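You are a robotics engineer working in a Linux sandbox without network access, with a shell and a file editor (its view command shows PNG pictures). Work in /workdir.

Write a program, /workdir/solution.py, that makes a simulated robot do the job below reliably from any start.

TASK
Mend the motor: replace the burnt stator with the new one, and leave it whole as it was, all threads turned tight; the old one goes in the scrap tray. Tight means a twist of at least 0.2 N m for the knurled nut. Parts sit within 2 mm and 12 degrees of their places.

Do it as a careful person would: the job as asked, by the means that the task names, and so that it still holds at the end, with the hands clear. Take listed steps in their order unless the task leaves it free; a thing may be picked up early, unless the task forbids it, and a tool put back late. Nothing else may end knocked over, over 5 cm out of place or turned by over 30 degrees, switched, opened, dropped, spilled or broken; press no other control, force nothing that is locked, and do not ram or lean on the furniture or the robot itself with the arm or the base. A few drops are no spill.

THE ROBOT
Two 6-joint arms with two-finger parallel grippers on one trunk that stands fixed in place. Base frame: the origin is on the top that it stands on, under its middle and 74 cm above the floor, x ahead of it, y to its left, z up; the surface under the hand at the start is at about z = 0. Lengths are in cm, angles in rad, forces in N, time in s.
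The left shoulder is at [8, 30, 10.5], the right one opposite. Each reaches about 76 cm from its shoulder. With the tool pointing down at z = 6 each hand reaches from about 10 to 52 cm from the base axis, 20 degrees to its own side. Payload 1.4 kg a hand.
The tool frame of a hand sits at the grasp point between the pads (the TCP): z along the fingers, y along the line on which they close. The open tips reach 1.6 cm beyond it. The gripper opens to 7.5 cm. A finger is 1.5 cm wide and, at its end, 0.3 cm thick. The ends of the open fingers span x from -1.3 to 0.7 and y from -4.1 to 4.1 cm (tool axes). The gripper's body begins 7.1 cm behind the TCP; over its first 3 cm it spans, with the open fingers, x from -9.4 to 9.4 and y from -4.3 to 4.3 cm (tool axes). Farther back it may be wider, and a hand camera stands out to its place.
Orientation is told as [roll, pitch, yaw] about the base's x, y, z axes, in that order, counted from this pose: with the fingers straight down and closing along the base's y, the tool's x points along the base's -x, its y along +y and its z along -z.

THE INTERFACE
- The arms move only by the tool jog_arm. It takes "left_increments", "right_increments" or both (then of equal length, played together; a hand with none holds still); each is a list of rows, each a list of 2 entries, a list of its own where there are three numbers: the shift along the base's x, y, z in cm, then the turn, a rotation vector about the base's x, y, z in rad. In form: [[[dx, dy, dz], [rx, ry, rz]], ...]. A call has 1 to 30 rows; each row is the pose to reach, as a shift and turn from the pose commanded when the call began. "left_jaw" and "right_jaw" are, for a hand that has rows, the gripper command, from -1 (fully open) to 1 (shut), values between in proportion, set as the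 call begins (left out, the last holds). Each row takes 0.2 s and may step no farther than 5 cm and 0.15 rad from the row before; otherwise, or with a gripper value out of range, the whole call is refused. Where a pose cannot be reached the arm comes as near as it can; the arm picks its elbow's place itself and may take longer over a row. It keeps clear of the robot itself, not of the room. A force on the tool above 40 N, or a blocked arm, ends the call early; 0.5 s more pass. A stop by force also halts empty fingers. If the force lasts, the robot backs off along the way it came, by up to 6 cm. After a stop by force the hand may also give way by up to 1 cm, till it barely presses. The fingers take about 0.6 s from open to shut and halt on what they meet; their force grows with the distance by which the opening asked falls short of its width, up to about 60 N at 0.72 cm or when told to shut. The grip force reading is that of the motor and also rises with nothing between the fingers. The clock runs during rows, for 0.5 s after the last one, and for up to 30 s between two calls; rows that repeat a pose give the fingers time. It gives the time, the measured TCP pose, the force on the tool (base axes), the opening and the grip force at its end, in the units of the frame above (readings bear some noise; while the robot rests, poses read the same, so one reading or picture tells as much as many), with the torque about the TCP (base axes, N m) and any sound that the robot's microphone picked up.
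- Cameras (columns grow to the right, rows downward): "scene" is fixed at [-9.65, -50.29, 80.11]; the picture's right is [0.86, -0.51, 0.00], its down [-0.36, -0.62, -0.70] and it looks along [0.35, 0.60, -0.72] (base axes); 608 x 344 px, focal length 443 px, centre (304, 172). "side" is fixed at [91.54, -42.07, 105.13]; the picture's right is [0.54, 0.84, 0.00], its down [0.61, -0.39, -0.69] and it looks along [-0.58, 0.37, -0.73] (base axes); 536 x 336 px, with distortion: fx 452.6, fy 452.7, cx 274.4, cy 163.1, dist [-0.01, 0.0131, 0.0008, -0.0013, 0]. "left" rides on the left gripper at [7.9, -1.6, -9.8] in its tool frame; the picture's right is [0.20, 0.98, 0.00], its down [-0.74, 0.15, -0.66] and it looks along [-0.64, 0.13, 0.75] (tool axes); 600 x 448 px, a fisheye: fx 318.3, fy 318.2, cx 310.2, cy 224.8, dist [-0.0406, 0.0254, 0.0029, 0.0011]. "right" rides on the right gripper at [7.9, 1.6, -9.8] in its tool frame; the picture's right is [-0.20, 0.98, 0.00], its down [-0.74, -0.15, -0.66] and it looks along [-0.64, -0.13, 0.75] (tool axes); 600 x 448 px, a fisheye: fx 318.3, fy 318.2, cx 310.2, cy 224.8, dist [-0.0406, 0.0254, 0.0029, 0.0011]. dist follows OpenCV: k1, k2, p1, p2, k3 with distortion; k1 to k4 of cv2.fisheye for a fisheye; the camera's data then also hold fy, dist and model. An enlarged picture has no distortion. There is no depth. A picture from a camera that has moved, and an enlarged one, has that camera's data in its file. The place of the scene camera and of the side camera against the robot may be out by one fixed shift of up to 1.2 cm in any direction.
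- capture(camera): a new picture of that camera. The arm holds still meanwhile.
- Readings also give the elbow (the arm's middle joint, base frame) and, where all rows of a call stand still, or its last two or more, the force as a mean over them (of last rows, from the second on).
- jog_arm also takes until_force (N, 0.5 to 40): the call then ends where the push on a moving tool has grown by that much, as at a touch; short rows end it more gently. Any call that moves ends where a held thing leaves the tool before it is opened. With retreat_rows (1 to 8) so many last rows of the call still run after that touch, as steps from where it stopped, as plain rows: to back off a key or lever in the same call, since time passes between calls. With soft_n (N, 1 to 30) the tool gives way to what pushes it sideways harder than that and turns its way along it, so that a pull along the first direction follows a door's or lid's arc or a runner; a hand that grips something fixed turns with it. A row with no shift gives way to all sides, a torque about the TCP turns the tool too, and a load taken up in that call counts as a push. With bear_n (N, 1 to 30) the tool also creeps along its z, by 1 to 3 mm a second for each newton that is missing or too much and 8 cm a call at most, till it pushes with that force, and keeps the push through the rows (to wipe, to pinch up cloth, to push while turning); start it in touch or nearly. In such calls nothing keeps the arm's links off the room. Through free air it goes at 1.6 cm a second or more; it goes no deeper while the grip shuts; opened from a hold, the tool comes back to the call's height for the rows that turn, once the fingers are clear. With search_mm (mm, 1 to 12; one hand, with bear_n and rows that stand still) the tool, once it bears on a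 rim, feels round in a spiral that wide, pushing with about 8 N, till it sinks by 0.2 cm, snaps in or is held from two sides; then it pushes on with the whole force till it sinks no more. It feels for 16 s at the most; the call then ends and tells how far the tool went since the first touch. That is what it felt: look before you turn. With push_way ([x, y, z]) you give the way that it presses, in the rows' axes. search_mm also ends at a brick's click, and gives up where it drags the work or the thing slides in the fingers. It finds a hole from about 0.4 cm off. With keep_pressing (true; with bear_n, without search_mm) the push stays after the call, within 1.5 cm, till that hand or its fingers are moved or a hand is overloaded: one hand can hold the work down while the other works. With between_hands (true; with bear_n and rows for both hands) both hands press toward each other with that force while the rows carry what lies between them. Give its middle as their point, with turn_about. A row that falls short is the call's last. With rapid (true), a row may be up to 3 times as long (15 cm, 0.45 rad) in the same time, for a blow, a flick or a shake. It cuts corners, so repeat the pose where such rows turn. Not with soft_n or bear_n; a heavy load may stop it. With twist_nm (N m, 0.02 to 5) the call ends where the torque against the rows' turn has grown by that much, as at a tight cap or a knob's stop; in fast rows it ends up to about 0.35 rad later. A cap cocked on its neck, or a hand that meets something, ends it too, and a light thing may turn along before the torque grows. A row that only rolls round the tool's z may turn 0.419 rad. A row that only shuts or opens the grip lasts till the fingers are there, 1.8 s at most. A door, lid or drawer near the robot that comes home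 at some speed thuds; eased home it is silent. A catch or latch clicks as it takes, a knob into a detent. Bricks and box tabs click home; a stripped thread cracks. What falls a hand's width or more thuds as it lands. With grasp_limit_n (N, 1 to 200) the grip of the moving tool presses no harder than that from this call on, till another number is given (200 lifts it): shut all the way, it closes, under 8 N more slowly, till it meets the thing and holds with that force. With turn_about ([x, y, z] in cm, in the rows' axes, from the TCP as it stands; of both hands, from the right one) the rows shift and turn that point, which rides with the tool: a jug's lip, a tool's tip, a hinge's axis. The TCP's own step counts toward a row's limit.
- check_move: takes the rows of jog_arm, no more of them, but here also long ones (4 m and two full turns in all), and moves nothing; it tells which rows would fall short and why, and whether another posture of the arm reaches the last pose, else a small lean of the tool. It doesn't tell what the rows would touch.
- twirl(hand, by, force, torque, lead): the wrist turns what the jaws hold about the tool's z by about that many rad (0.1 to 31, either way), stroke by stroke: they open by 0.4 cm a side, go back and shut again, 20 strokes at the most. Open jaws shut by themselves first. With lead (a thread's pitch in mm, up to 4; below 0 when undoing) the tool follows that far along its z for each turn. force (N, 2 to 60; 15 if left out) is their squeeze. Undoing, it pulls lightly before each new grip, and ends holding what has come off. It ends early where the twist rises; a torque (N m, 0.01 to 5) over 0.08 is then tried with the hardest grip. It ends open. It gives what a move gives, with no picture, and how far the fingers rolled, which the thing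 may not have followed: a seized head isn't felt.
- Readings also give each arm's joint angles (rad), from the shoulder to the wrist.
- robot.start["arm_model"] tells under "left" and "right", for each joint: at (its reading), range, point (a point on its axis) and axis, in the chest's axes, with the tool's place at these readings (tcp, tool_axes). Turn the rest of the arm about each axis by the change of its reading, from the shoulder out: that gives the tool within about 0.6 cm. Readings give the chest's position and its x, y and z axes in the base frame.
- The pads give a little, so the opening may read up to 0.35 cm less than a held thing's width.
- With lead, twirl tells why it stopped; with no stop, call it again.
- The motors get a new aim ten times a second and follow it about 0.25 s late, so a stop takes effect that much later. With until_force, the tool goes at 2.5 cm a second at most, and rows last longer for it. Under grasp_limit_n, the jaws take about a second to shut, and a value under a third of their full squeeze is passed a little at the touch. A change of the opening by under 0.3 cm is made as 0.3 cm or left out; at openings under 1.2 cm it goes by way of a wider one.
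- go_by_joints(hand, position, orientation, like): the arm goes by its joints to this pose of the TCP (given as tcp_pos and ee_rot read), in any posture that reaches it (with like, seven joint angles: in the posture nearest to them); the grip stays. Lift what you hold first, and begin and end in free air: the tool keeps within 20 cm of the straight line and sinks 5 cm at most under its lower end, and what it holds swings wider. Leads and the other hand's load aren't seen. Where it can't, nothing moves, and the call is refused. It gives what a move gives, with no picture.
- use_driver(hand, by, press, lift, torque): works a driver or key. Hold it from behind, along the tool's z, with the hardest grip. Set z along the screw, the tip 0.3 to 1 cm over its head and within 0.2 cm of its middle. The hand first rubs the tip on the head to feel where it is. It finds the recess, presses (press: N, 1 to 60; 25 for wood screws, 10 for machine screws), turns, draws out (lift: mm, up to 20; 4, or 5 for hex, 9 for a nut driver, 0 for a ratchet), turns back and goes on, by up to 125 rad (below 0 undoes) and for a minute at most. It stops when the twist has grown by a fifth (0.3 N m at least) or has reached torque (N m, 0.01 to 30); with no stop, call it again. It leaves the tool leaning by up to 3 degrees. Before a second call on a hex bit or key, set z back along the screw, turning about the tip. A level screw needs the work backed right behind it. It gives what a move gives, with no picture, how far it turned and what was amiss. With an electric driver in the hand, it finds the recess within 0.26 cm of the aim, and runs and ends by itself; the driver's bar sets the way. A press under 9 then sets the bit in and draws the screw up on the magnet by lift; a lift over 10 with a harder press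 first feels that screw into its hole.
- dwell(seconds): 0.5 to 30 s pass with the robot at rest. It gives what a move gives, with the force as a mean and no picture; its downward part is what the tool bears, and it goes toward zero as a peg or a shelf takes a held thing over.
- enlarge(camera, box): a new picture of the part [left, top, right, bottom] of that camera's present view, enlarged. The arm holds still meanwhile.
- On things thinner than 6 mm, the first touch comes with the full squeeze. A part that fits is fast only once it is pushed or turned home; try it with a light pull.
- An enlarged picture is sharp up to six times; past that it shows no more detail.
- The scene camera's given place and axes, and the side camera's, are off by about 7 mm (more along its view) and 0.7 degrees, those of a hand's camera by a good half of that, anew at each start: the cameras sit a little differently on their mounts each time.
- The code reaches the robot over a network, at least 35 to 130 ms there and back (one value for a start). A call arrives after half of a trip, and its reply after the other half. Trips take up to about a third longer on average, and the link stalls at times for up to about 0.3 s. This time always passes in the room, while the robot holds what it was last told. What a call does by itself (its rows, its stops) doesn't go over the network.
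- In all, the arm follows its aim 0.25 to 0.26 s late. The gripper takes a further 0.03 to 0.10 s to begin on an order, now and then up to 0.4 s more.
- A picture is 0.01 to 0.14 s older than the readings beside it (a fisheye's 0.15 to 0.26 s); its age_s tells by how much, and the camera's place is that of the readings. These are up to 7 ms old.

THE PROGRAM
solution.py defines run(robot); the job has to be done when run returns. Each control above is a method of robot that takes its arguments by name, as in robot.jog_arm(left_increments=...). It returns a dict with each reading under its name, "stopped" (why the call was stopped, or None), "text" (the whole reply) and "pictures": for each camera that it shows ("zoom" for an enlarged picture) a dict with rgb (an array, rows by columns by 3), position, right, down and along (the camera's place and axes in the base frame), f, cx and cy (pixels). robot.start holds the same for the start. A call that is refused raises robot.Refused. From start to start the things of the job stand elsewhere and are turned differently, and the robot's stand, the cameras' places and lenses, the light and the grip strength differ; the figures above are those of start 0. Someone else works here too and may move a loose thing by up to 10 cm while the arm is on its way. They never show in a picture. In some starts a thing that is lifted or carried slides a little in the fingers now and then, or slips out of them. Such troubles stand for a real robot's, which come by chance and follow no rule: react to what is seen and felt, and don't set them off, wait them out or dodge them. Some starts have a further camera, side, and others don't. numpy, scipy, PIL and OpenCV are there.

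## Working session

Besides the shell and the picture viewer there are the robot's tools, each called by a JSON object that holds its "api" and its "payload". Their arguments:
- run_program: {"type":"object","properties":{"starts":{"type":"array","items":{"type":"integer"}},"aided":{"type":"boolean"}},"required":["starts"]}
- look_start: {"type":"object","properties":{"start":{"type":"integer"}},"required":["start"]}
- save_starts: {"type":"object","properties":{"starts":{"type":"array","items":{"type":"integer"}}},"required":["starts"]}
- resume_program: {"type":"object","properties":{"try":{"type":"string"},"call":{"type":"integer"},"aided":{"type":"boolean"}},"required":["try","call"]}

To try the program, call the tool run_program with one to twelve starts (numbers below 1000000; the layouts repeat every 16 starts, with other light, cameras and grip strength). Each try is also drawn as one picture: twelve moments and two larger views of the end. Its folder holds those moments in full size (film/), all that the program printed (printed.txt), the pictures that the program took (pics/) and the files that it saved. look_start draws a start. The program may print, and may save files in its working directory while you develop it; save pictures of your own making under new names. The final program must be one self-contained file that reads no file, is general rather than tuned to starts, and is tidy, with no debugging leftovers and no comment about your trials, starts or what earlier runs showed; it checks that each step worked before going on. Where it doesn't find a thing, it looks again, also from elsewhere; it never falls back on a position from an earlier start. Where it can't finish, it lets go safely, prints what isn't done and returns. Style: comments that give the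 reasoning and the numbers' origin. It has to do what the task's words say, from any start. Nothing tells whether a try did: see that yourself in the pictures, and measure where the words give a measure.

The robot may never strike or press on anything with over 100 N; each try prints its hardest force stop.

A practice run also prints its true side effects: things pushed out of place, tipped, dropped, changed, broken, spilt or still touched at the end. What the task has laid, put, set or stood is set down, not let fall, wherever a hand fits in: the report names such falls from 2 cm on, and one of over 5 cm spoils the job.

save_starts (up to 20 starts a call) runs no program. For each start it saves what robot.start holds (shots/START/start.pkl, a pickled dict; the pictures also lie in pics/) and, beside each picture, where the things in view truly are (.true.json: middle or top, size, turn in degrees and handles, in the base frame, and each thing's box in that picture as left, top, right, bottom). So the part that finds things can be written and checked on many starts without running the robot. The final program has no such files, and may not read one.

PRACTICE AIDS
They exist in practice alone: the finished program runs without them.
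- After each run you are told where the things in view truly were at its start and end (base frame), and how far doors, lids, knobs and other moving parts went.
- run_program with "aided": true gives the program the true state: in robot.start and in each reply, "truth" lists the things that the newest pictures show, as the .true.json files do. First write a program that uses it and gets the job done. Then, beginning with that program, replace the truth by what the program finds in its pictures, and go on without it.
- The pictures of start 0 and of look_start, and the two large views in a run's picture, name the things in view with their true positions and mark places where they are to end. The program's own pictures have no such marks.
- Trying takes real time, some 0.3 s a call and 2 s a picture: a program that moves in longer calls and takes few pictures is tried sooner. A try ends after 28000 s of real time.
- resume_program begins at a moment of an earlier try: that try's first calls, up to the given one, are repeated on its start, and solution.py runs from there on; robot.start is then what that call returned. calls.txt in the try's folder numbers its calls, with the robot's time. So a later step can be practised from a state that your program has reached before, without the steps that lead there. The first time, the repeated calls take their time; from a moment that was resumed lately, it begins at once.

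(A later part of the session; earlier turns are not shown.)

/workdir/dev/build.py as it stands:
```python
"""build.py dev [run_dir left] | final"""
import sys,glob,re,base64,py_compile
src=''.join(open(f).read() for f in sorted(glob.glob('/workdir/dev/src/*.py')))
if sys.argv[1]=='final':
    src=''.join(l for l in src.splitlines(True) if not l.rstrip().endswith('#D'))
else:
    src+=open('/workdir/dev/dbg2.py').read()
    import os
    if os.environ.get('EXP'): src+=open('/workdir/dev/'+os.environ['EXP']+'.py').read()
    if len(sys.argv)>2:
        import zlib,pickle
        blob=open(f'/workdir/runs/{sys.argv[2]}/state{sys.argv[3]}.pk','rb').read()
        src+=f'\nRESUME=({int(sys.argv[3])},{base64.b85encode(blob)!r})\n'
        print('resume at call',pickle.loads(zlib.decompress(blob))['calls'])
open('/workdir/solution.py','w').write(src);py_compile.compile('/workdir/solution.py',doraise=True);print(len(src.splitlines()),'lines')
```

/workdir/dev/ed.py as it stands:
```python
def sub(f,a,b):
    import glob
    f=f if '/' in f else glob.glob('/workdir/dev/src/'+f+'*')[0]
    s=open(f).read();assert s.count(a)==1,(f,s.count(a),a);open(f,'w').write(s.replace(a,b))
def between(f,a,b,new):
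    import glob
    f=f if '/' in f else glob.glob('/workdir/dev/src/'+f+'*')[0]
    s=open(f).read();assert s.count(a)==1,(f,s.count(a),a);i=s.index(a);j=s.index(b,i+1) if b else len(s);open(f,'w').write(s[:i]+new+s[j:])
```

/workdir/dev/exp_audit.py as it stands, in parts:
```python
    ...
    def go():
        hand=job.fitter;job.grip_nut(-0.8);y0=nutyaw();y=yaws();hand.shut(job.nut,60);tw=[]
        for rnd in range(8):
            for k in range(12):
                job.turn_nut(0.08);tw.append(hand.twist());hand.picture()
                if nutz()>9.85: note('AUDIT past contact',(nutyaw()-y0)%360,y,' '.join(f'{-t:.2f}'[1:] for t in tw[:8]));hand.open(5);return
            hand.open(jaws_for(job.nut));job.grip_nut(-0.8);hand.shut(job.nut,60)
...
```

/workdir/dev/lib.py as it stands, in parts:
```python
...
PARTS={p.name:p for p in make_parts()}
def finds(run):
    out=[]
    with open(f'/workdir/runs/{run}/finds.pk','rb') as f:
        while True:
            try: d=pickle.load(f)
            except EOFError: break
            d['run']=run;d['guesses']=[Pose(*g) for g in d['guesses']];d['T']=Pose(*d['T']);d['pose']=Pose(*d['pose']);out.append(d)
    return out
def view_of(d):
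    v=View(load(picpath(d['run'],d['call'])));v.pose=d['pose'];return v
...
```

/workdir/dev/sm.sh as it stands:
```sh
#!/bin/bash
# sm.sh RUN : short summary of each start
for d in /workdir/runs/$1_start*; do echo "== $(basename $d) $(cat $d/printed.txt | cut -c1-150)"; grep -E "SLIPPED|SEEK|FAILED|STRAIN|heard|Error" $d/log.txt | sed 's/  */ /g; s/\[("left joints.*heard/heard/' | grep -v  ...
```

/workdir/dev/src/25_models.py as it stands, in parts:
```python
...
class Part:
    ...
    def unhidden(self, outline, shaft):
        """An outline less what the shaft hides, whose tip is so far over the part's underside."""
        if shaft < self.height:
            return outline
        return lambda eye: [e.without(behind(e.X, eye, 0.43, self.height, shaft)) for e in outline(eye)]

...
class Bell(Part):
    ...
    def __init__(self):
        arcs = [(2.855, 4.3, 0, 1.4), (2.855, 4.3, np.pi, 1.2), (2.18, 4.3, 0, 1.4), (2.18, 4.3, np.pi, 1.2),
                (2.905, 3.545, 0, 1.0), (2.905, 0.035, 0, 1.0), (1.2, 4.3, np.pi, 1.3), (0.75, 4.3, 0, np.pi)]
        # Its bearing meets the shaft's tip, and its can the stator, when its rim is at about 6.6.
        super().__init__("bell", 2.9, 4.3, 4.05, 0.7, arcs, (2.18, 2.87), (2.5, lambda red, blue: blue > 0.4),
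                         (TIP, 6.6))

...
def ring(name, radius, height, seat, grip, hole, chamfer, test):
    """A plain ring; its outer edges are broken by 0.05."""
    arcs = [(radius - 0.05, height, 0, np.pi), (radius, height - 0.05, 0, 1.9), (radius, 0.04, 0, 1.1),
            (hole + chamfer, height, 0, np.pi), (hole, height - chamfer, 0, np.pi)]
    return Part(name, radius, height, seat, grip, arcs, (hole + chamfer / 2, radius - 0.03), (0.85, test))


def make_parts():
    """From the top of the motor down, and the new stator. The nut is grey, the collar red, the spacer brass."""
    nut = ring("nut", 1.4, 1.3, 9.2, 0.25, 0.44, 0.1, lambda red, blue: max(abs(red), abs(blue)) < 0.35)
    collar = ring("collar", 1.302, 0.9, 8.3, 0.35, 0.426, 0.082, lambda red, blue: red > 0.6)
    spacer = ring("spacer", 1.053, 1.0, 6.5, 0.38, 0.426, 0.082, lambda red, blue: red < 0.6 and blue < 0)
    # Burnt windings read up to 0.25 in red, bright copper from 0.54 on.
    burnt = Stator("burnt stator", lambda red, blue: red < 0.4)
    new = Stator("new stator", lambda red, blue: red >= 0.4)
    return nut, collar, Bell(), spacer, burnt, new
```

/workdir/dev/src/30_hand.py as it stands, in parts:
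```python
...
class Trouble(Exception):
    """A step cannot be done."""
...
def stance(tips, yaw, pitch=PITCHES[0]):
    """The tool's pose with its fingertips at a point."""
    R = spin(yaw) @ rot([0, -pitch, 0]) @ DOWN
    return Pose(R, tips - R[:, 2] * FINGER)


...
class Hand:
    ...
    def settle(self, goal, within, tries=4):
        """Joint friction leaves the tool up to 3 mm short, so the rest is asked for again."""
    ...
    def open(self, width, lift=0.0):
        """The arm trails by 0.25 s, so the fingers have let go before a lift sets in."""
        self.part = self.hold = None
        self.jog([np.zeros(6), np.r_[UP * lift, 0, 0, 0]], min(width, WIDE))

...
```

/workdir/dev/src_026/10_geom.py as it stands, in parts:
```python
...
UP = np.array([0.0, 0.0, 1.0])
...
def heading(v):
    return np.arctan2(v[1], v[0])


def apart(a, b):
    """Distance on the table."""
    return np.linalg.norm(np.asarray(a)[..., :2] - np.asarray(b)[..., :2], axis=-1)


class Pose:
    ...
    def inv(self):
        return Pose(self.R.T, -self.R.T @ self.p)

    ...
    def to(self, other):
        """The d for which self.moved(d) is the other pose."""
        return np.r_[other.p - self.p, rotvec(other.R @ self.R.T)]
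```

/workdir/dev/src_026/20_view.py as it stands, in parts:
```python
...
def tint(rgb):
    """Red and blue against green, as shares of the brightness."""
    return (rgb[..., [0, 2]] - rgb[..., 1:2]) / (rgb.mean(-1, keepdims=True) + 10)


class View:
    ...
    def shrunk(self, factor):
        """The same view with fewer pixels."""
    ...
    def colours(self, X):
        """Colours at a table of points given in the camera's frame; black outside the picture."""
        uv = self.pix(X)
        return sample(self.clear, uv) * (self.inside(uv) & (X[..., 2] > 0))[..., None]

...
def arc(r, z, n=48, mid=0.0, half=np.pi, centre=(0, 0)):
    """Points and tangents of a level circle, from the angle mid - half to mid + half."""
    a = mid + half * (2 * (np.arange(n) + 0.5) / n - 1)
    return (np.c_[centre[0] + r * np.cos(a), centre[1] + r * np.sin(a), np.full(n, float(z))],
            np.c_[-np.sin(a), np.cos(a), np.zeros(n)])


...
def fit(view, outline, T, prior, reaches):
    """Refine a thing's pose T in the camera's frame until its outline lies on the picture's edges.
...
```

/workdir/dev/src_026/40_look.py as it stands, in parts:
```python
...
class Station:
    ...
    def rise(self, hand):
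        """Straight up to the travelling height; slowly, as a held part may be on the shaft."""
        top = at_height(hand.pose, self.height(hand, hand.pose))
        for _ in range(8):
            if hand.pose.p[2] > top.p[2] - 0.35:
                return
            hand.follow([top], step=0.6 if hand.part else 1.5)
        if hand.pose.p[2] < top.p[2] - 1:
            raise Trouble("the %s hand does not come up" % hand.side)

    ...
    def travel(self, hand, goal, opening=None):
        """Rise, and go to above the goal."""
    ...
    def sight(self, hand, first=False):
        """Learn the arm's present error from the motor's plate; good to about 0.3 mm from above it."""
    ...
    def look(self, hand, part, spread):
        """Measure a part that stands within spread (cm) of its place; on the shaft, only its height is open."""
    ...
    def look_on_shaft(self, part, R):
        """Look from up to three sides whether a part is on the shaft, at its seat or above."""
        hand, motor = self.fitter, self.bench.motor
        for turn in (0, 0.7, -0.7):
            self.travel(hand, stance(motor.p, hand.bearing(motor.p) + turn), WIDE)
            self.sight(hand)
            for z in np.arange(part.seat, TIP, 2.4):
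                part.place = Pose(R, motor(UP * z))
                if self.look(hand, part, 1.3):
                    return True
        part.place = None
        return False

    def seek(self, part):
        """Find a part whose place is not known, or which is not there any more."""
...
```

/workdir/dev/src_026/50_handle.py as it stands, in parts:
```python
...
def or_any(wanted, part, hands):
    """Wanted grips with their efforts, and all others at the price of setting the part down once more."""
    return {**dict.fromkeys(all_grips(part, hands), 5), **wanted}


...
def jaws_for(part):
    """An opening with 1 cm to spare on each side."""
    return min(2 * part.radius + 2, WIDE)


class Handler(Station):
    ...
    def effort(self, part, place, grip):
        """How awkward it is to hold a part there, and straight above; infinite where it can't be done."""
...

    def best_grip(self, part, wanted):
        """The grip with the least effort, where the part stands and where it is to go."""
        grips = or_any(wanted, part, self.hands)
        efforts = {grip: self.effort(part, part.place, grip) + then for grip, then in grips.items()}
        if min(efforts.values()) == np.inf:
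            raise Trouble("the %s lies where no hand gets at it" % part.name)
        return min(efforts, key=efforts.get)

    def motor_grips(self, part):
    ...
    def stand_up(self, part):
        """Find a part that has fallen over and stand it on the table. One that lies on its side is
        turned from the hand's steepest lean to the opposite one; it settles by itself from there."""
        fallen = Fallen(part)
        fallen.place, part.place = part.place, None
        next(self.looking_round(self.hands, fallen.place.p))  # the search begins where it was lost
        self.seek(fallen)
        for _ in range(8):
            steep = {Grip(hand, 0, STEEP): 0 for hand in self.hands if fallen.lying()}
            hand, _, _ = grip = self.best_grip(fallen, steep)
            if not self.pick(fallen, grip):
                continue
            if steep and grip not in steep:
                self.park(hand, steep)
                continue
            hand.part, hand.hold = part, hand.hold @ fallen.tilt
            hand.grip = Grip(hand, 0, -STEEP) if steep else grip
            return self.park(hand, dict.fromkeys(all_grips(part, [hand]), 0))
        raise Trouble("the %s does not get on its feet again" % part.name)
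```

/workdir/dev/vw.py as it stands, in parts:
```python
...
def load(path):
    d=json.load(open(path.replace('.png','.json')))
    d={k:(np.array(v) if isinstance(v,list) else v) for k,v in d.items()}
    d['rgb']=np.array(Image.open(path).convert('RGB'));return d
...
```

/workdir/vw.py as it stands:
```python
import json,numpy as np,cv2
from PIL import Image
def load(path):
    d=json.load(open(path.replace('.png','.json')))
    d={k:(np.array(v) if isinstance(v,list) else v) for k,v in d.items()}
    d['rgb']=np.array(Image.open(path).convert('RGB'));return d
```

```bash
cd /workdir/dev; cat > tn.py <<'E'
from lib import *
import multiprocessing as mp
def one(d):
    m=re.findall(r'[-\d.]+',d['truth'])
    if not m: return
    t=np.array(list(map(float,m[:3])));W=d['pose']@d['T'];p=PARTS[d['name']]
    if apart(W.p,t)>1.5 or abs(W.p[2]-t[2])>0.7: return
    v=view_of(d);T=d['T']
    o=(p.keyed_outline if hasattr(p,'keyed_outline') else p.outline)
    coarse=v.shrunk(50*T.p[2]/v.f[0]);a=fit(coarse,p.unhidden(o,d['k'].get('shaft',d['a'][3] if len(d['a'])>3 else 0)),T,lambda P:T.to(P)/0.02,(2,))[1]
    if a<0.65: return
    top=v.colours(T(arc(p.colour[0],p.height-0.1)[0])[None])[0]
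    hub=v.colours(T(arc(1.0,p.height-0.1)[0])[None])[0]
    z={'bell':3.95}.get(d['name'],p.height*0.6)
    side=v.colours(T(arc(p.radius,z,20,heading(T.inv.p),0.7)[0])[None])[0]
    return dict(name=d['name'],run=d['run'],call=d['call'],a=a,top=top,side=side,hub=hub)
if __name__=='__main__':
    runs=[os.path.basename(r) for a in sys.argv[1:] for r in sorted(glob.glob('/workdir/runs/'+a))]
    F=[d for r in runs for d in finds(r) if d['name'] in PARTS]
    cv2.setNumThreads(1)
    with mp.Pool(2) as p: R=[r for r in p.map(one,F,20) if r]
    pickle.dump(R,open('tints.pkl','wb'));print(len(F),len(R))
E
time python3 tn.py '02[2-6]_*' '03[45]_*'
python3 - <<'E'
from lib import *
R=pickle.load(open('tints.pkl','rb'))
for n in PARTS:
    S=[r for r in R if r['name']==n];q=lambda a:np.percentile(a,(0,0.5,5,50,95,99.5,100))
    print(n,len(S))
    for tag,f in (('top',lambda r:np.median(tint(r['top']),0)-(np.median(tint(r['hub']),0) if 'stator' in n else 0)),('side',lambda r:np.median(tint(r['side']),0))):
        A=np.array([f(r) for r in S]);print('  ',tag,'red',q(A[:,0]),'blue',q(A[:,1]))
E
```

```text
7430 6975
nut 2218
   top red [-0.08 -0.08 -0.06 -0.02  0.03  0.05  0.05] blue [-0.07 -0.05 -0.03  0.01  0.06  0.07  0.08]
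   side red [-0.26 -0.25 -0.21 -0.05  0.02  0.06  0.07] blue [-0.15 -0.13 -0.08  0.24  0.41  0.52  0.56]
collar 886
   top red [0.24 0.31 1.08 1.3  1.4  1.45 1.46] blue [-0.15 -0.13 -0.11 -0.09 -0.06 -0.05 -0.04]
   side red [-0.14 -0.07  0.55  0.99  1.12  1.18  1.21] blue [-0.18 -0.15 -0.13 -0.08  0.14  0.24  0.29]
bell 1258
   top red [0.09 0.1  0.11 0.16 0.21 0.23 0.24] blue [0.27 0.29 0.71 0.82 0.97 1.   1.01]
   side red [-0.17 -0.14 -0.11 -0.01  0.04  0.07  0.2 ] blue [0.23 0.41 0.57 0.86 1.04 1.13 1.16]
spacer 908
   top red [-0.02 -0.    0.08  0.22  0.31  0.35  0.36] blue [-0.62 -0.61 -0.59 -0.56 -0.47 -0.2  -0.05]
   side red [-0.19 -0.16 -0.11 -0.02  0.76  0.84  0.86] blue [-0.74 -0.72 -0.7  -0.65 -0.45 -0.38 -0.08]
burnt stator 672
   top red [0.07 0.08 0.1  0.13 0.17 0.2  0.24] blue [-0.15 -0.14 -0.11 -0.08 -0.06 -0.03 -0.02]
   side red [-0.33 -0.32 -0.29 -0.22  1.03  1.18  1.21] blue [-0.14 -0.13 -0.1  -0.02  0.41  0.47  0.5 ]
new stator 1033
   top red [0.53 0.54 0.57 0.61 0.69 0.76 0.78] blue [-0.39 -0.38 -0.36 -0.32 -0.25 -0.18 -0.13]
   side red [-0.33 -0.32 -0.29 -0.24 -0.2  -0.12 -0.05] blue [-0.16 -0.14 -0.11 -0.    0.33  0.44  0.49]
real	2m13.837s
user	3m8.074s
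sys	0m30.915s
```

```bash
cd /workdir/dev; python3 - <<'E'
from ed import *
sub('50','''    def best_grip(self, part, wanted):
        """The grip with the least effort, where the part stands and where it is to go."""
        grips = or_any(wanted, part, self.hands)
        efforts = {grip: self.effort(part, part.place, grip) + then for grip, then in grips.items()}
        if min(efforts.values()) == np.inf:
            raise Trouble("the %s lies where no hand gets at it" % part.name)
        return min(efforts, key=efforts.get)
''','''    def best_grip(self, part, wanted, tried):
        """The grip with the least effort, where the part stands and where it is to go. Each try makes
        a grip dearer, since glare or a hidden edge may spoil just the view from there."""
        efforts = {grip: self.effort(part, part.place, grip) + then + 0.7 * tried[grip] ** 2
                   for grip, then in or_any(wanted, part, self.hands).items()}
        best = min(efforts, key=efforts.get)
        if efforts[best] == np.inf:
            raise Trouble("the %s lies where no hand gets at it" % part.name)
        tried[best] += 1
        return best
''')
sub('50','''        for _ in range(8):
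            grip = self.best_grip(part, wanted)
''','''        tried = Counter()
        for _ in range(12):
            grip = self.best_grip(part, wanted, tried)
''')
sub('50','''        self.seek(fallen)
        for _ in range(8):
''','''        self.seek(fallen)
        tried = Counter()
        for _ in range(10):
''')
sub('50','self.best_grip(fallen, steep)','self.best_grip(fallen, steep, tried)')
sub('25','''    nut = ring("nut", 1.4, 1.3, 9.2, 0.25, 0.44, 0.1, lambda red, blue: max(abs(red), abs(blue)) < 0.35)
    collar = ring("collar", 1.302, 0.9, 8.3, 0.35, 0.426, 0.082, lambda red, blue: red > 0.6)
    spacer = ring("spacer", 1.053, 1.0, 6.5, 0.38, 0.426, 0.082, lambda red, blue: red < 0.6 and blue < 0)
''','''    # A camera's colour cast shifts a tint by up to 0.1; glare may leave as little as a fifth of it.
    nut = ring("nut", 1.4, 1.3, 9.2, 0.25, 0.44, 0.1, lambda red, blue: max(abs(red), abs(blue)) < 0.2)
    collar = ring("collar", 1.302, 0.9, 8.3, 0.35, 0.426, 0.082, lambda red, blue: red > 0.15)
    spacer = ring("spacer", 1.053, 1.0, 6.5, 0.38, 0.426, 0.082, lambda red, blue: red < 0.6 and blue < 0.1)
''')
sub('25','lambda red, blue: blue > 0.4),','lambda red, blue: blue > 0.15),')
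sub('60','''        self.sight(hand)
        if not self.look(hand, nut, 0.8):
            return False
        goal = stance(motor(UP * (nut.place.p[2] + nut.grip)), yaw)
        hand.settle(goal, 0.12)
''','''        self.sight(hand)
        if not self.look(hand, nut, 0.8):
            if not self.look_on_shaft(nut, nut.place.R):
                return False
            self.travel(hand, goal, jaws_for(nut))
            self.sight(hand)
        hand.settle(stance(motor(UP * (nut.place.p[2] + nut.grip)), yaw), 0.12)
''')
E
grep -n "namedtuple" src/1*.py; sed -n '/def seek(self/,/def get_bearings/p' src/40_look.py; sed -n '/def travel(self/,/^    def [a-z_]*(/p' src/40_look.py; sed -n '/def settle(self/,/^    def [a-z_]*(/p' src/30_hand.py
```

```text
14:from collections import namedtuple
    def seek(self, part):
        """Find a part whose place is not known, or which is not there any more."""
        motor = self.bench.motor
        last, part.place = part.place or motor, None
        note("SEEK", part.name, last.p)  #D
        self.rise(self.busy)
        if self.spot(self.busy, part, last):
            return
        if part.seat and last is not motor and apart(last.p, motor.p) < 2 and self.look_on_shaft(part, last.R):
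            return
        if not any(self.spot(hand, part, last) for hand in self.looking_round(self.hands, last.p)):
            part.place = last
            raise Missing("the %s is not to be found" % part.name)

    def find_tray(self, hands, views=()):
        """Take the best view of the tray: of these, or of new ones until one shows all of it."""
        found = [candidate for view in views for candidate in trays_in(view)]
        lookouts = self.looking_round(hands, self.bench.tray.p if self.bench.tray else np.array([30, 0]))
        for count in range(12):
            score, place = max(found, key=lambda c: c[0], default=(0, None))
            note("tray", score, place and place.p, truth("scrap tray"))  #D
            # A whole rim scores about 0.9; the longer it takes, the more of it may be hidden.
            if score > max(0.8 - 0.05 * count, 0.55):
                self.bench.tray = place
                return
            found += trays_in(next(lookouts, self.busy).picture())
        raise Trouble("the scrap tray is not to be found")

    def find_motor(self):
        """The hand that sees the motor within its reach becomes the fitter. Gives its pictures."""
        for self.fitter, self.helper in self.hands, self.hands[::-1]:
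            views = []
            for indices in range(4), (3.5, 2.5, 1.5, 0.5):
                views += self.survey(self.fitter, indices)
                if self.motor_in(views):
                    return views
        raise Trouble("the motor is not to be found")

    def get_bearings(self):
    def travel(self, hand, goal, opening=None):
        """Rise, and go to above the goal."""
        if self.busy is not hand:
            self.rest()
        self.busy = hand
        self.rise(hand)
        path = self.route(hand, goal)
        # Two more rows at the end let the arm come to rest, as a picture is 0.2 s older than its readings.
        stopped = hand.follow(path + 2 * path[-1:], opening=opening)
        if stopped or hand.settle(path[-1], 0.5, 3) > 1.5:
            raise Trouble("the %s hand does not get to where it should: %s" % (hand.side, stopped))

    def looking_round(self, hands, near):
    def settle(self, goal, within, tries=4):
        """Joint friction leaves the tool up to 3 mm short, so the rest is asked for again."""
        for _ in range(tries):
            miss = self.pose.to(goal)
            if np.linalg.norm(miss[:3]) < within and np.linalg.norm(miss[3:]) < within / 8:
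                break
            self.follow([goal], step=1.5)
        return np.linalg.norm(goal.p - self.pose.p)

    def shut(self, part, force):
```

```bash
cd /workdir/dev; python3 - <<'E'
from ed import *
sub('10','from collections import namedtuple','from collections import Counter, namedtuple')
E
sed -n 36,100p src/27_bench.py; python3 build.py dev
```

```text
    for yaw in yaws:
        out = (np.abs(offsets(np.hypot(*half) + 3) @ spin(yaw)[:2, :2]) - half).max(-1)
        inner, outer = (out < 0) & (out > -2.5), (out > 0) & (out < 2)
        kernel = inner / inner.sum() - outer / outer.sum()
        scores.append(cv2.filter2D(mask.astype(np.float32), -1, kernel.astype(np.float32)))
    best, way = np.max(scores, axis=0), np.argmax(scores, axis=0)
    return [(best[c], Pose(spin(yaws[way[c]]), GRID[c] + UP * z)) for c in peaks(best, 0.35, 6)]


def plate_blue(view, z):
    red, blue = np.moveaxis(tint(overhead(view, z)), -1, 0)
    return (blue > 0.15) & (red < 0)


def tray_red(view, z):
    red, blue = np.moveaxis(tint(overhead(view, z)), -1, 0)
    return (red > 0.5) & (blue > -0.25)


def plates_in(view):
    return rectangles(plate_blue(view, PLATE[2]), PLATE[:2], 0)


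def trays_in(view):
    return rectangles(tray_red(view, TRAY[2] - 0.5), TRAY[:2], 0)


def parts_in(view, part, z=0.0):
    """Scores and places of rings like the part's face, for a part that stands on the level z."""
    image = overhead(view, z + part.height)
    # Edge directions as doubled angles, since a rim may be lighter or darker than what lies round it.
    gx, gy = cv2.Sobel(image, -1, 0, 1, scale=1 / 8), cv2.Sobel(image, -1, 1, 0, scale=1 / 8)
    strength = (gx * gx + gy * gy).mean(2) + 15
    fields = (gx * gx - gy * gy).mean(2) / strength, (2 * gx * gy).mean(2) / strength
    xy = offsets(part.radius + 0.5)
    r, angle = np.linalg.norm(xy, axis=-1), np.arctan2(xy[..., 1], xy[..., 0])
    rims = []
    for radius in part.face:
        band = np.exp(-0.5 * ((r - radius) / 0.12) ** 2)
        rims.append(sum(cv2.filter2D(field, -1, (band * way / band.sum()).astype(np.float32))
                        for field, way in zip(fields, (np.cos(2 * angle), np.sin(2 * angle)))))
    score = np.minimum(*rims)
    found = [(score[c], Pose(None, GRID[c] + UP * z)) for c in peaks(score, 0.3, 2)]
    return [(s, place) for s, place in found if part.coloured(view, view.pose.inv @ place)]


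def table_marks(view, z=0.0):
    """Cells that show the table's own colour, cells that show something light without it, and
    cells that show another colour. The table is what fills most of the camera's near view."""
    image = cv2.medianBlur(overhead(view, z), 5)
    light, hue = image.mean(2), tint(image)
    near = (light > 45) & (apart(GRID, view.pose.p) < 28)
    table = np.median(hue[near], axis=0)
    share = hue @ table / (table @ table)  # 1 on the table; 0 on grey, and where it glares
    aside = np.linalg.norm(hue - share[..., None] * table, axis=-1)
    plain = (aside < 0.13) & (light > 25)
    white = plain & (share < 0.3) & (light > 1.25 * np.median(light[near]))
    return plain & (share > 0.35), white, (share < -0.8) | (aside > 0.3)


def distances(mask):
    """How far (cm) each cell is from the nearest one of the mask."""
    return cv2.distanceTransform((~mask).astype(np.uint8), cv2.DIST_L2, 5) * CELL


1981 lines
```

{"api": "run_program", "payload": {"starts": [264,266,273,274,275,276,277,278,279,280,281,282], "aided": true}}

```text
start 264: the program ran to its end; ended at 1086 s after 952 calls; force stops 0; side effects: none; picture: runs/036_start264/film.png
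truly, at the start (base frame, cm): new stator middle [21.4, -9.5, 1.1], turned 140.0 degrees; purple rotor bell middle [26.0, 8.0, 6.1], turned -90.0 degrees; red collar middle [26.0, 8.0, 8.7], turned -90.0 degrees; knurled nut middle [26.0, 8.0, 9.8], turned -90.0 degrees; mend scrap top [37.5, -23.7, 0.4], turned -110.0 degrees; scrap tray middle [37.5, -23.7, 1.1], turned -110.0 degrees; leaflet middle [49.3, 13.6, 13.3], turned -97.0 degrees
truly, at the end (base frame, cm): new stator middle [26.0, 8.0, 5.4], turned -92.0 degrees; brass spacer middle [26.0, 8.0, 7.0], turned -101.0 degrees; purple rotor bell middle [26.0, 8.0, 6.1], turned -91.0 degrees; red collar middle [26.0, 8.0, 8.7], turned -118.0 degrees; knurled nut middle [26.0, 8.0, 9.8], turned 50.0 degrees; burnt stator middle [37.3, -23.8, 1.5], turned 150.0 degrees; mend scrap top [37.5, -23.7, 0.4], turned -110.0 degrees; scrap tray middle [37.5, -23.7, 1.1], turned -110.0 degrees; leaflet middle [49.3, 13.6, 13.3], turned -97.0 degrees

start 266: the program ran to its end; ended at 1078 s after 940 calls; force stops 0; side effects: none; picture: runs/036_start266/film.png
truly, at the start (base frame, cm): new stator middle [23.1, -1.2, 1.1], turned -91.0 degrees; brass spacer middle [26.0, 13.0, 7.0], turned -90.0 degrees; purple rotor bell middle [26.0, 13.0, 6.1], turned -90.0 degrees; red collar middle [26.0, 13.0, 8.7], turned -90.0 degrees; knurled nut middle [26.0, 13.0, 9.8], turned -90.0 degrees; burnt stator middle [26.0, 13.0, 5.4], turned -90.0 degrees; mend scrap top [31.6, -22.5, 0.4], turned -98.0 degrees; scrap tray middle [31.6, -22.5, 1.1], turned -98.0 degrees; leaflet middle [46.6, 26.0, 13.3], turned -85.0 degrees
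truly, at the end (base frame, cm): new stator middle [26.0, 13.0, 5.4], turned -91.0 degrees; brass spacer middle [26.0, 13.0, 7.0], turned -100.0 degrees; purple rotor bell middle [26.0, 13.0, 6.1], turned -75.0 degrees; red collar middle [26.0, 13.0, 8.7], turned -103.0 degrees; knurled nut middle [26.0, 13.0, 9.8], turned 62.0 degrees; burnt stator middle [31.7, -22.9, 1.5], turned -179.0 degrees; mend scrap top [31.6, -22.5, 0.4], turned -98.0 degrees; scrap tray middle [31.6, -22.5, 1.1], turned -98.0 degrees; leaflet middle [46.6, 26.0, 13.3], turned -85.0 degrees

start 273: the program ran to its end; ended at 1071 s after 887 calls; force stops 0; side effects: none; picture: runs/036_start273/film.png
truly, at the start (base frame, cm): new stator middle [35.5, 25.0, 1.1], turned -179.0 degrees; brass spacer middle [31.0, 13.0, 7.0], turned -90.0 degrees; purple rotor bell middle [31.0, 13.0, 6.1], turned -90.0 degrees; red collar middle [31.0, 13.0, 8.7], turned -90.0 degrees; knurled nut middle [31.0, 13.0, 9.8], turned -90.0 degrees; burnt stator middle [31.0, 13.0, 5.4], turned -90.0 degrees; mend scrap top [27.8, -15.6, 0.4], turned 2.0 degrees; scrap tray middle [27.8, -15.6, 1.1], turned 2.0 degrees; leaflet middle [56.0, 10.4, 13.3], turned -91.0 degrees
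truly, at the end (base frame, cm): new stator middle [31.0, 13.0, 5.4], turned -92.0 degrees; brass spacer middle [31.0, 13.0, 7.0], turned -99.0 degrees; purple rotor bell middle [31.0, 13.0, 6.1], turned -90.0 degrees; red collar middle [31.0, 13.0, 8.7], turned -114.0 degrees; knurled nut middle [31.0, 13.0, 9.8], turned 62.0 degrees; burnt stator middle [27.1, -16.1, 1.5], turned -119.0 degrees; mend scrap top [27.8, -15.6, 0.4], turned 2.0 degrees; scrap tray middle [27.8, -15.6, 1.1], turned 2.0 degrees

start 274: the program ran to its end; ended at 1011 s after 844 calls; force stops 0; side effects: none; picture: runs/036_start274/film.png
truly, at the start (base frame, cm): new stator middle [37.8, 5.7, 1.1], turned -178.0 degrees; brass spacer middle [36.0, 18.0, 7.0], turned -90.0 degrees; purple rotor bell middle [36.0, 18.0, 6.1], turned -90.0 degrees; red collar middle [36.0, 18.0, 8.7], turned -90.0 degrees; knurled nut middle [36.0, 18.0, 9.8], turned -90.0 degrees; burnt stator middle [36.0, 18.0, 5.4], turned -90.0 degrees; mend scrap top [35.7, -16.4, 0.4], turned -79.0 degrees; leaflet middle [57.1, 33.0, 13.3], turned -93.0 degrees; scrap tray middle [35.7, -16.4, 1.1], turned -79.0 degrees
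truly, at the end (base frame, cm): new stator middle [36.0, 18.0, 5.4], turned -92.0 degrees; brass spacer middle [36.0, 18.0, 7.0], turned -99.0 degrees; purple rotor bell middle [36.0, 18.0, 6.1], turned -90.0 degrees; red collar middle [36.0, 18.0, 8.7], turned -113.0 degrees; knurled nut middle [36.0, 18.0, 9.8], turned 55.0 degrees; burnt stator middle [35.9, -16.2, 1.5], turned -150.0 degrees; mend scrap top [35.7, -16.4, 0.4], turned -79.0 degrees; scrap tray middle [35.7, -16.4, 1.1], turned -79.0 degrees; leaflet middle [57.1, 33.0, 13.3], turned -93.0 degrees

start 275: the program ran to its end; ended at 1079 s after 944 calls; force stops 0; side effects: none; picture: runs/036_start275/film.png
truly, at the start (base frame, cm): new stator middle [44.8, 28.4, 1.1], turned -99.0 degrees; brass spacer middle [36.0, 18.0, 7.0], turned -90.0 degrees; purple rotor bell middle [36.0, 18.0, 6.1], turned -90.0 degrees; red collar middle [36.0, 18.0, 8.7], turned -90.0 degrees; knurled nut middle [36.0, 18.0, 9.8], turned -90.0 degrees; burnt stator middle [36.0, 18.0, 5.4], turned -90.0 degrees; mend scrap top [28.9, -17.6, 0.4], turned -77.0 degrees; scrap tray middle [28.9, -17.6, 1.1], turned -77.0 degrees; leaflet middle [61.2, 24.4, 13.3], turned -90.0 degrees
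truly, at the end (base frame, cm): new stator middle [36.0, 18.0, 5.4], turned -92.0 degrees; brass spacer middle [36.0, 18.0, 7.0], turned -100.0 degrees; purple rotor bell middle [36.0, 18.0, 6.1], turned -91.0 degrees; red collar middle [36.0, 18.0, 8.7], turned -116.0 degrees; knurled nut middle [36.0, 18.0, 9.8], turned 50.0 degrees; burnt stator middle [28.8, -17.8, 1.5], turned -150.0 degrees; mend scrap top [28.9, -17.6, 0.4], turned -77.0 degrees; scrap tray middle [28.9, -17.6, 1.1], turned -77.0 degrees; leaflet middle [61.2, 24.4, 13.3], turned -90.0 degrees

start 276: the program ran to its end; ended at 1124 s after 953 calls; force stops 0; side effects: none; picture: runs/036_start276/film.png
truly, at the start (base frame, cm): new stator middle [38.2, -4.9, 1.1], turned 112.0 degrees; brass spacer middle [31.0, 13.0, 7.0], turned -90.0 degrees; purple rotor bell middle [31.0, 13.0, 6.1], turned -90.0 degrees; red collar middle [31.0, 13.0, 8.7], turned -90.0 degrees; knurled nut middle [31.0, 13.0, 9.8], turned -90.0 degrees; burnt stator middle [31.0, 13.0, 5.4], turned -90.0 degrees; mend scrap top [21.8, -10.7, 0.4], turned -73.0 degrees; leaflet middle [54.8, 9.5, 13.3], turned -85.0 degrees; scrap tray middle [21.8, -10.7, 1.1], turned -73.0 degrees
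truly, at the end (base frame, cm): new stator middle [31.0, 13.0, 5.4], turned -92.0 degrees; brass spacer middle [31.0, 13.0, 7.0], turned -102.0 degrees; purple rotor bell middle [31.0, 12.9, 6.1], turned -93.0 degrees; red collar middle [31.0, 13.1, 8.7], turned -118.0 degrees; knurled nut middle [31.0, 13.0, 9.8], turned 47.0 degrees; burnt stator middle [22.0, -10.8, 1.5], turned 150.0 degrees; mend scrap top [21.8, -10.7, 0.4], turned -73.0 degrees; scrap tray middle [21.8, -10.7, 1.1], turned -73.0 degrees

start 277: the program ran to its end; ended at 1024 s after 873 calls; force stops 0; side effects: none; picture: runs/036_start277/film.png
truly, at the start (base frame, cm): new stator middle [37.3, 4.8, 1.1], turned 90.0 degrees; brass spacer middle [36.0, 18.0, 7.0], turned -90.0 degrees; purple rotor bell middle [36.0, 18.0, 6.1], turned -90.0 degrees; red collar middle [36.0, 18.0, 8.7], turned -90.0 degrees; knurled nut middle [36.0, 18.0, 9.8], turned -90.0 degrees; burnt stator middle [36.0, 18.0, 5.4], turned -90.0 degrees; mend scrap top [37.9, -10.3, 0.4], turned -8.0 degrees; leaflet middle [56.2, 24.2, 13.3], turned -91.0 degrees; scrap tray middle [37.9, -10.3, 1.1], turned -8.0 degrees
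truly, at the end (base frame, cm): new stator middle [36.0, 18.0, 5.4], turned -93.0 degrees; brass spacer middle [36.0, 18.0, 7.0], turned -108.0 degrees; purple rotor bell middle [36.0, 18.0, 6.1], turned -99.0 degrees; red collar middle [36.0, 18.0, 8.7], turned -118.0 degrees; knurled nut middle [36.0, 18.0, 9.8], turned 16.0 degrees; burnt stator middle [38.1, -10.4, 1.5], turned -120.0 degrees; mend scrap top [37.9, -10.3, 0.4], turned -8.0 degrees; leaflet middle [56.2, 24.2, 13.3], turned -91.0 degrees; scrap tray middle [37.9, -10.3, 1.1], turned -8.0 degrees

start 278: the program ran to its end; ended at 1099 s after 972 calls; force stops 0; side effects: none; picture: runs/036_start278/film.png
truly, at the start (base frame, cm): new stator middle [45.3, 12.4, 1.1], turned 69.0 degrees; brass spacer middle [36.0, 18.0, 7.0], turned -90.0 degrees; purple rotor bell middle [36.0, 18.0, 6.1], turned -90.0 degrees; red collar middle [36.0, 18.0, 8.7], turned -90.0 degrees; knurled nut middle [36.0, 18.0, 9.8], turned -90.0 degrees; burnt stator middle [36.0, 18.0, 5.4], turned -90.0 degrees; mend scrap top [41.1, -7.0, 0.4], turned 162.0 degrees; leaflet middle [60.9, 23.0, 13.3], turned -90.0 degrees; scrap tray middle [41.1, -7.0, 1.1], turned 162.0 degrees
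truly, at the end (base frame, cm): new stator middle [36.0, 18.0, 5.4], turned -91.0 degrees; brass spacer middle [36.0, 18.0, 7.0], turned -100.0 degrees; purple rotor bell middle [36.0, 18.0, 6.1], turned -90.0 degrees; red collar middle [36.0, 18.0, 8.7], turned -115.0 degrees; knurled nut middle [36.0, 18.0, 9.8], turned 57.0 degrees; burnt stator middle [40.3, -8.1, 1.5], turned -150.0 degrees; mend scrap top [41.1, -7.0, 0.4], turned 162.0 degrees; scrap tray middle [41.1, -7.0, 1.1], turned 162.0 degrees; leaflet middle [60.9, 23.0, 13.3], turned -90.0 degrees

start 279: the program ran to its end; ended at 1141 s after 931 calls; force stops 0; side effects: none; picture: runs/036_start279/film.png
truly, at the start (base frame, cm): new stator middle [28.0, -3.6, 1.1], turned 121.0 degrees; purple rotor bell middle [36.0, 8.0, 6.1], turned -90.0 degrees; red collar middle [36.0, 8.0, 8.7], turned -90.0 degrees; knurled nut middle [36.0, 8.0, 9.8], turned -90.0 degrees; burnt stator middle [36.0, 8.0, 5.4], turned -90.0 degrees; mend scrap top [37.9, -26.4, 0.4], turned -70.0 degrees; scrap tray middle [37.9, -26.4, 1.1], turned -70.0 degrees; leaflet middle [54.0, 21.8, 13.3], turned -89.0 degrees
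truly, at the end (base frame, cm): new stator middle [36.0, 8.0, 5.4], turned -92.0 degrees; brass spacer middle [35.9, 8.0, 7.0], turned -100.0 degrees; purple rotor bell middle [35.9, 8.0, 6.1], turned -90.0 degrees; red collar middle [36.0, 8.0, 8.7], turned -112.0 degrees; knurled nut middle [36.0, 8.0, 9.8], turned 63.0 degrees; burnt stator middle [38.1, -26.4, 1.5], turned 180.0 degrees; mend scrap top [37.9, -26.4, 0.4], turned -70.0 degrees; scrap tray middle [37.9, -26.4, 1.1], turned -70.0 degrees; leaflet middle [54.0, 21.8, 13.3], turned -89.0 degrees

start 280: the program ran to its end; ended at 1193 s after 962 calls; force stops 0; side effects: none; picture: runs/036_start280/film.png
truly, at the start (base frame, cm): new stator middle [21.4, -9.5, 1.1], turned 140.0 degrees; purple rotor bell middle [26.0, 8.0, 6.1], turned -90.0 degrees; red collar middle [26.0, 8.0, 8.7], turned -90.0 degrees; knurled nut middle [26.0, 8.0, 9.8], turned -90.0 degrees; mend scrap top [37.5, -23.7, 0.4], turned -110.0 degrees; scrap tray middle [37.5, -23.7, 1.1], turned -110.0 degrees; leaflet middle [49.3, 13.6, 13.3], turned -97.0 degrees
truly, at the end (base frame, cm): new stator middle [26.0, 8.0, 5.4], turned -95.0 degrees; brass spacer middle [26.0, 8.0, 7.0], turned -101.0 degrees; purple rotor bell middle [26.0, 8.0, 6.1], turned -90.0 degrees; red collar middle [26.0, 8.0, 8.7], turned -115.0 degrees; knurled nut middle [26.0, 8.0, 9.8], turned 29.0 degrees; burnt stator middle [37.3, -23.9, 1.5], turned -89.0 degrees; mend scrap top [37.5, -23.7, 0.4], turned -110.0 degrees; scrap tray middle [37.5, -23.7, 1.1], turned -110.0 degrees; leaflet middle [49.3, 13.6, 13.3], turned -97.0 degrees

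start 281: the program ran to its end; ended at 1085 s after 894 calls; force stops 0; side effects: none; picture: runs/036_start281/film.png
truly, at the start (base frame, cm): new stator middle [20.8, 5.6, 1.1], turned -82.0 degrees; brass spacer middle [31.0, 13.0, 7.0], turned -90.0 degrees; purple rotor bell middle [31.0, 13.0, 6.1], turned -90.0 degrees; red collar middle [31.0, 13.0, 8.7], turned -90.0 degrees; knurled nut middle [31.0, 13.0, 9.8], turned -90.0 degrees; burnt stator middle [31.0, 13.0, 5.4], turned -90.0 degrees; mend scrap top [30.6, -9.0, 0.4], turned -125.0 degrees; leaflet middle [55.6, 20.4, 13.3], turned -89.0 degrees; scrap tray middle [30.6, -9.0, 1.1], turned -125.0 degrees
truly, at the end (base frame, cm): new stator middle [31.0, 13.0, 5.4], turned -92.0 degrees; brass spacer middle [31.0, 13.0, 7.0], turned -100.0 degrees; purple rotor bell middle [31.0, 13.0, 6.1], turned -90.0 degrees; red collar middle [31.0, 13.0, 8.7], turned -114.0 degrees; knurled nut middle [31.0, 13.0, 9.8], turned 43.0 degrees; burnt stator middle [30.8, -9.1, 1.5], turned -180.0 degrees; mend scrap top [30.6, -9.0, 0.4], turned -125.0 degrees; scrap tray middle [30.6, -9.0, 1.1], turned -125.0 degrees; leaflet middle [55.6, 20.4, 13.3], turned -89.0 degrees

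start 282: the program ran to its end; ended at 1076 s after 905 calls; force stops 0; side effects: none; picture: runs/036_start282/film.png
truly, at the start (base frame, cm): new stator middle [23.1, -1.2, 1.1], turned -91.0 degrees; brass spacer middle [26.0, 13.0, 7.0], turned -90.0 degrees; purple rotor bell middle [26.0, 13.0, 6.1], turned -90.0 degrees; red collar middle [26.0, 13.0, 8.7], turned -90.0 degrees; knurled nut middle [26.0, 13.0, 9.8], turned -90.0 degrees; burnt stator middle [26.0, 13.0, 5.4], turned -90.0 degrees; mend scrap top [31.6, -22.5, 0.4], turned -98.0 degrees; scrap tray middle [31.6, -22.5, 1.1], turned -98.0 degrees; leaflet middle [46.6, 26.0, 13.3], turned -85.0 degrees
truly, at the end (base frame, cm): new stator middle [26.0, 13.0, 5.4], turned -92.0 degrees; brass spacer middle [26.0, 13.0, 7.0], turned -100.0 degrees; purple rotor bell middle [26.0, 13.0, 6.1], turned -90.0 degrees; red collar middle [25.9, 13.0, 8.7], turned -115.0 degrees; knurled nut middle [26.0, 13.0, 9.8], turned 71.0 degrees; burnt stator middle [31.4, -22.6, 1.5], turned -180.0 degrees; mend scrap top [31.6, -22.5, 0.4], turned -98.0 degrees; scrap tray middle [31.6, -22.5, 1.1], turned -98.0 degrees; leaflet middle [46.6, 26.0, 13.3], turned -85.0 degrees
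```

```bash
cd /workdir/runs; for d in 036_start266 036_start277; do echo == $d; grep -E "STEP see how the bell|STEP put on the bell|SEATED\? bell|look bell" $d/log.txt | sed 's/  */ /g' | cut -c1-130; sed -n '/START NUT/,$p' $d/log.txt | grep -E "AHEAD|STRAIN|TWIST True|pull" | sed 's/  */ /g' | cut -c1-150 | tail -14; done
```

```text
== 036_start266
[186 298s] STEP see how the bell is turned
[190 306s] look bell 0.90 [25.76 12.23 4.12] [-164.62 0.45] | true [26.0, 13.0] z4.05 y-74.0 t0
[193 308s] look bell 0.92 [25.76 12.22 4.12] [-164.74 0.33] | true [26.0, 13.0] z4.05 y-74.0 t0
[197 310s] look bell 0.86 [25.75 12.22 4.11] [-164.27 0.25] | true [26.0, 13.0] z4.05 y-74.0 t0
[222 339s] look bell 0.94 [13.9 54.14 0.28] [-60.35 1.83] | true [15.0, 52.6] z0.05 y30.0 t0
[437 547s] STEP put on the bell
[441 554s] look bell 0.89 [13.94 54.08 0.22] [-60.26 1.73] | true [15.0, 52.6] z0.05 y30.0 t0
[445 558s] look bell 0.96 [14.14 54.08 0.19] [-60.68 1.64] | true [15.0, 52.6] z0.05 y30.0 t0
[506 599s] look bell 0.92 [25.78 12.22 4.03] [-145.8 0.29] | true [26.0, 13.0] z4.05 y-56.0 t0
[506 599s] SEATED? bell [ 0.01 0.02 -0.02] 1.64
[709 865s] AHEAD 17.08 spac-90 bell-56 coll-77 nut106z9.8
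[728 886s] STRAIN 0.00 0.14 0.26 0.30 0.33 0.38 0.30 0.44 0.32 0.42 0.33
[728 886s] TWIST True 0.44 -0.03
[734 891s] AHEAD 16.36 spac-91 bell-60 coll-83 nut81z9.8
[775 928s] STRAIN 0.00 0.25 0.36 0.41 0.49 0.50 0.51 0.45 0.48 0.41 0.40 0.37 0.30 0.33 0.18 0.18 0.25 0.34 0.42 0.47 0.54
[784 935s] AHEAD 9.43 spac-95 bell-66 coll-91 nut73z9.8
[819 966s] STRAIN 0.00 0.17 0.21 0.20 0.24 0.31 0.42 0.50 0.50 0.51 0.48 0.47 0.41 0.40 0.36 0.35 0.31 0.26
[826 972s] AHEAD 4.56 spac-96 bell-69 coll-95 nut69z9.8
[855 998s] STRAIN 0.00 0.28 0.27 0.22 0.17 0.16 0.28 0.34 0.42 0.46 0.52 0.50 0.49 0.47 0.47
[864 1005s] AHEAD 4.19 spac-98 bell-71 coll-99 nut65z9.8
[891 1029s] STRAIN 0.00 0.25 0.38 0.32 0.25 0.22 0.15 0.24 0.25 0.40 0.50 0.53 0.52 0.51
[899 1035s] AHEAD 0.74 spac-99 bell-73 coll-101 nut63z9.8
[922 1056s] STRAIN 0.00 0.29 0.39 0.35 0.33 0.27 0.28 0.20 0.20 0.24 0.37 0.46
[930 1062s] AHEAD -0.69 spac-100 bell-75 coll-103 nut62z9.8
== 036_start277
[208 320s] STEP see how the bell is turned
[213 326s] look bell 0.93 [36. 17.78 4.08] [-179.81 0.27] | true [36.0, 18.0] z4.05 y-90.0 t0
[216 328s] look bell 0.94 [35.98 17.78 4.07] [-179.85 0.26] | true [36.0, 18.0] z4.05 y-90.0 t0
[219 330s] look bell 0.94 [35.96 17.82 4.11] [-179.63 0.2 ] | true [36.0, 18.0] z4.05 y-90.0 t0
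[242 355s] look bell 0.89 [28.17 48.16 0.32] [-120.26 1.46] | true [28.1, 47.6] z0.05 y-30.0 t0
[510 616s] STEP put on the bell
[513 621s] look bell 0.90 [28.29 48.16 0.14] [-120.79 1.18] | true [28.1, 47.6] z0.05 y-30.0 t0
[516 624s] look bell 0.92 [28.38 47.99 0.01] [-120.53 1.14] | true [28.1, 47.6] z0.05 y-30.0 t0
[590 671s] look bell 0.84 [35.96 17.8 4.07] [-167.26 0.19] | true [36.0, 18.0] z4.05 y-76.0 t0
[590 671s] SEATED? bell [-0.03 0.01 0.02] -4.64
[733 842s] AHEAD 13.21 spac-90 bell-76 coll-90 nut-63z10.2
[743 859s] AHEAD 13.76 spac-90 bell-76 coll-90 nut111z10.1
[754 876s] AHEAD 14.08 spac-90 bell-76 coll-90 nut-76z10.0
[763 892s] AHEAD 13.11 spac-90 bell-76 coll-90 nut99z10.0
[772 908s] AHEAD 13.32 spac-90 bell-76 coll-90 nut-86z9.9
[783 925s] AHEAD 12.69 spac-90 bell-76 coll-90 nut90z9.8
[804 949s] STRAIN 0.00 0.10 0.25 0.27 0.29 0.29 0.30 0.29 0.32 0.34 0.24
[804 949s] TWIST True 0.34 0.02
[813 957s] AHEAD 1.31 spac-96 bell-85 coll-101 nut35z9.8
[832 978s] STRAIN 0.00 0.14 0.28 0.36 0.20 0.35 0.24 0.30 0.35 0.28 0.36
[832 978s] TWIST True 0.36 -0.01
[839 983s] AHEAD -3.29 spac-103 bell-93 coll-110 nut24z9.8
[856 999s] STRAIN 0.00 0.24 0.38 0.39 0.35 0.44 0.33 0.34 0.32
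[863 1004s] AHEAD -9.53 spac-108 bell-99 coll-118 nut16z9.8
```

```bash
cd /workdir/dev; ./sm.sh 036 | grep -v STRAIN | cut -c1-120
```

```text
== 036_start264 
== 036_start266 
== 036_start273 
[449 573s] SEEK bell [25.93 50.14 -0.01]
== 036_start274 
== 036_start275 
== 036_start276 
== 036_start277 
== 036_start278 
== 036_start279 
[348 486s] SEEK new stator [27.71 -3.74 0.13]
[402 562s] SLIPPED new stator slipped out of the fingers
[403 564s] SEEK new stator [28.53 3.53 8.27]
== 036_start280 
[284 417s] SLIPPED burnt stator slipped out of the fingers
[285 418s] SEEK burnt stator [21.4 2.1 12.88]
[379 539s] SEEK burnt stator [21.4 2.1 12.88]
== 036_start281 
[418 538s] SEEK spacer [37.69 30.13 0.01]
== 036_start282 
[569 677s] jog l 30 [ 4.73 -36.03 8.51] tips [32. 24.93 11.71] yaw 54 lag [0.31 0.27 0.57] F [-0.1, 1.1, -0.4] T [0.02, 
[569 677s] SLIPPED nut slipped out of the fingers
[570 678s] SEEK nut [31.88 24.8 11.45]
```

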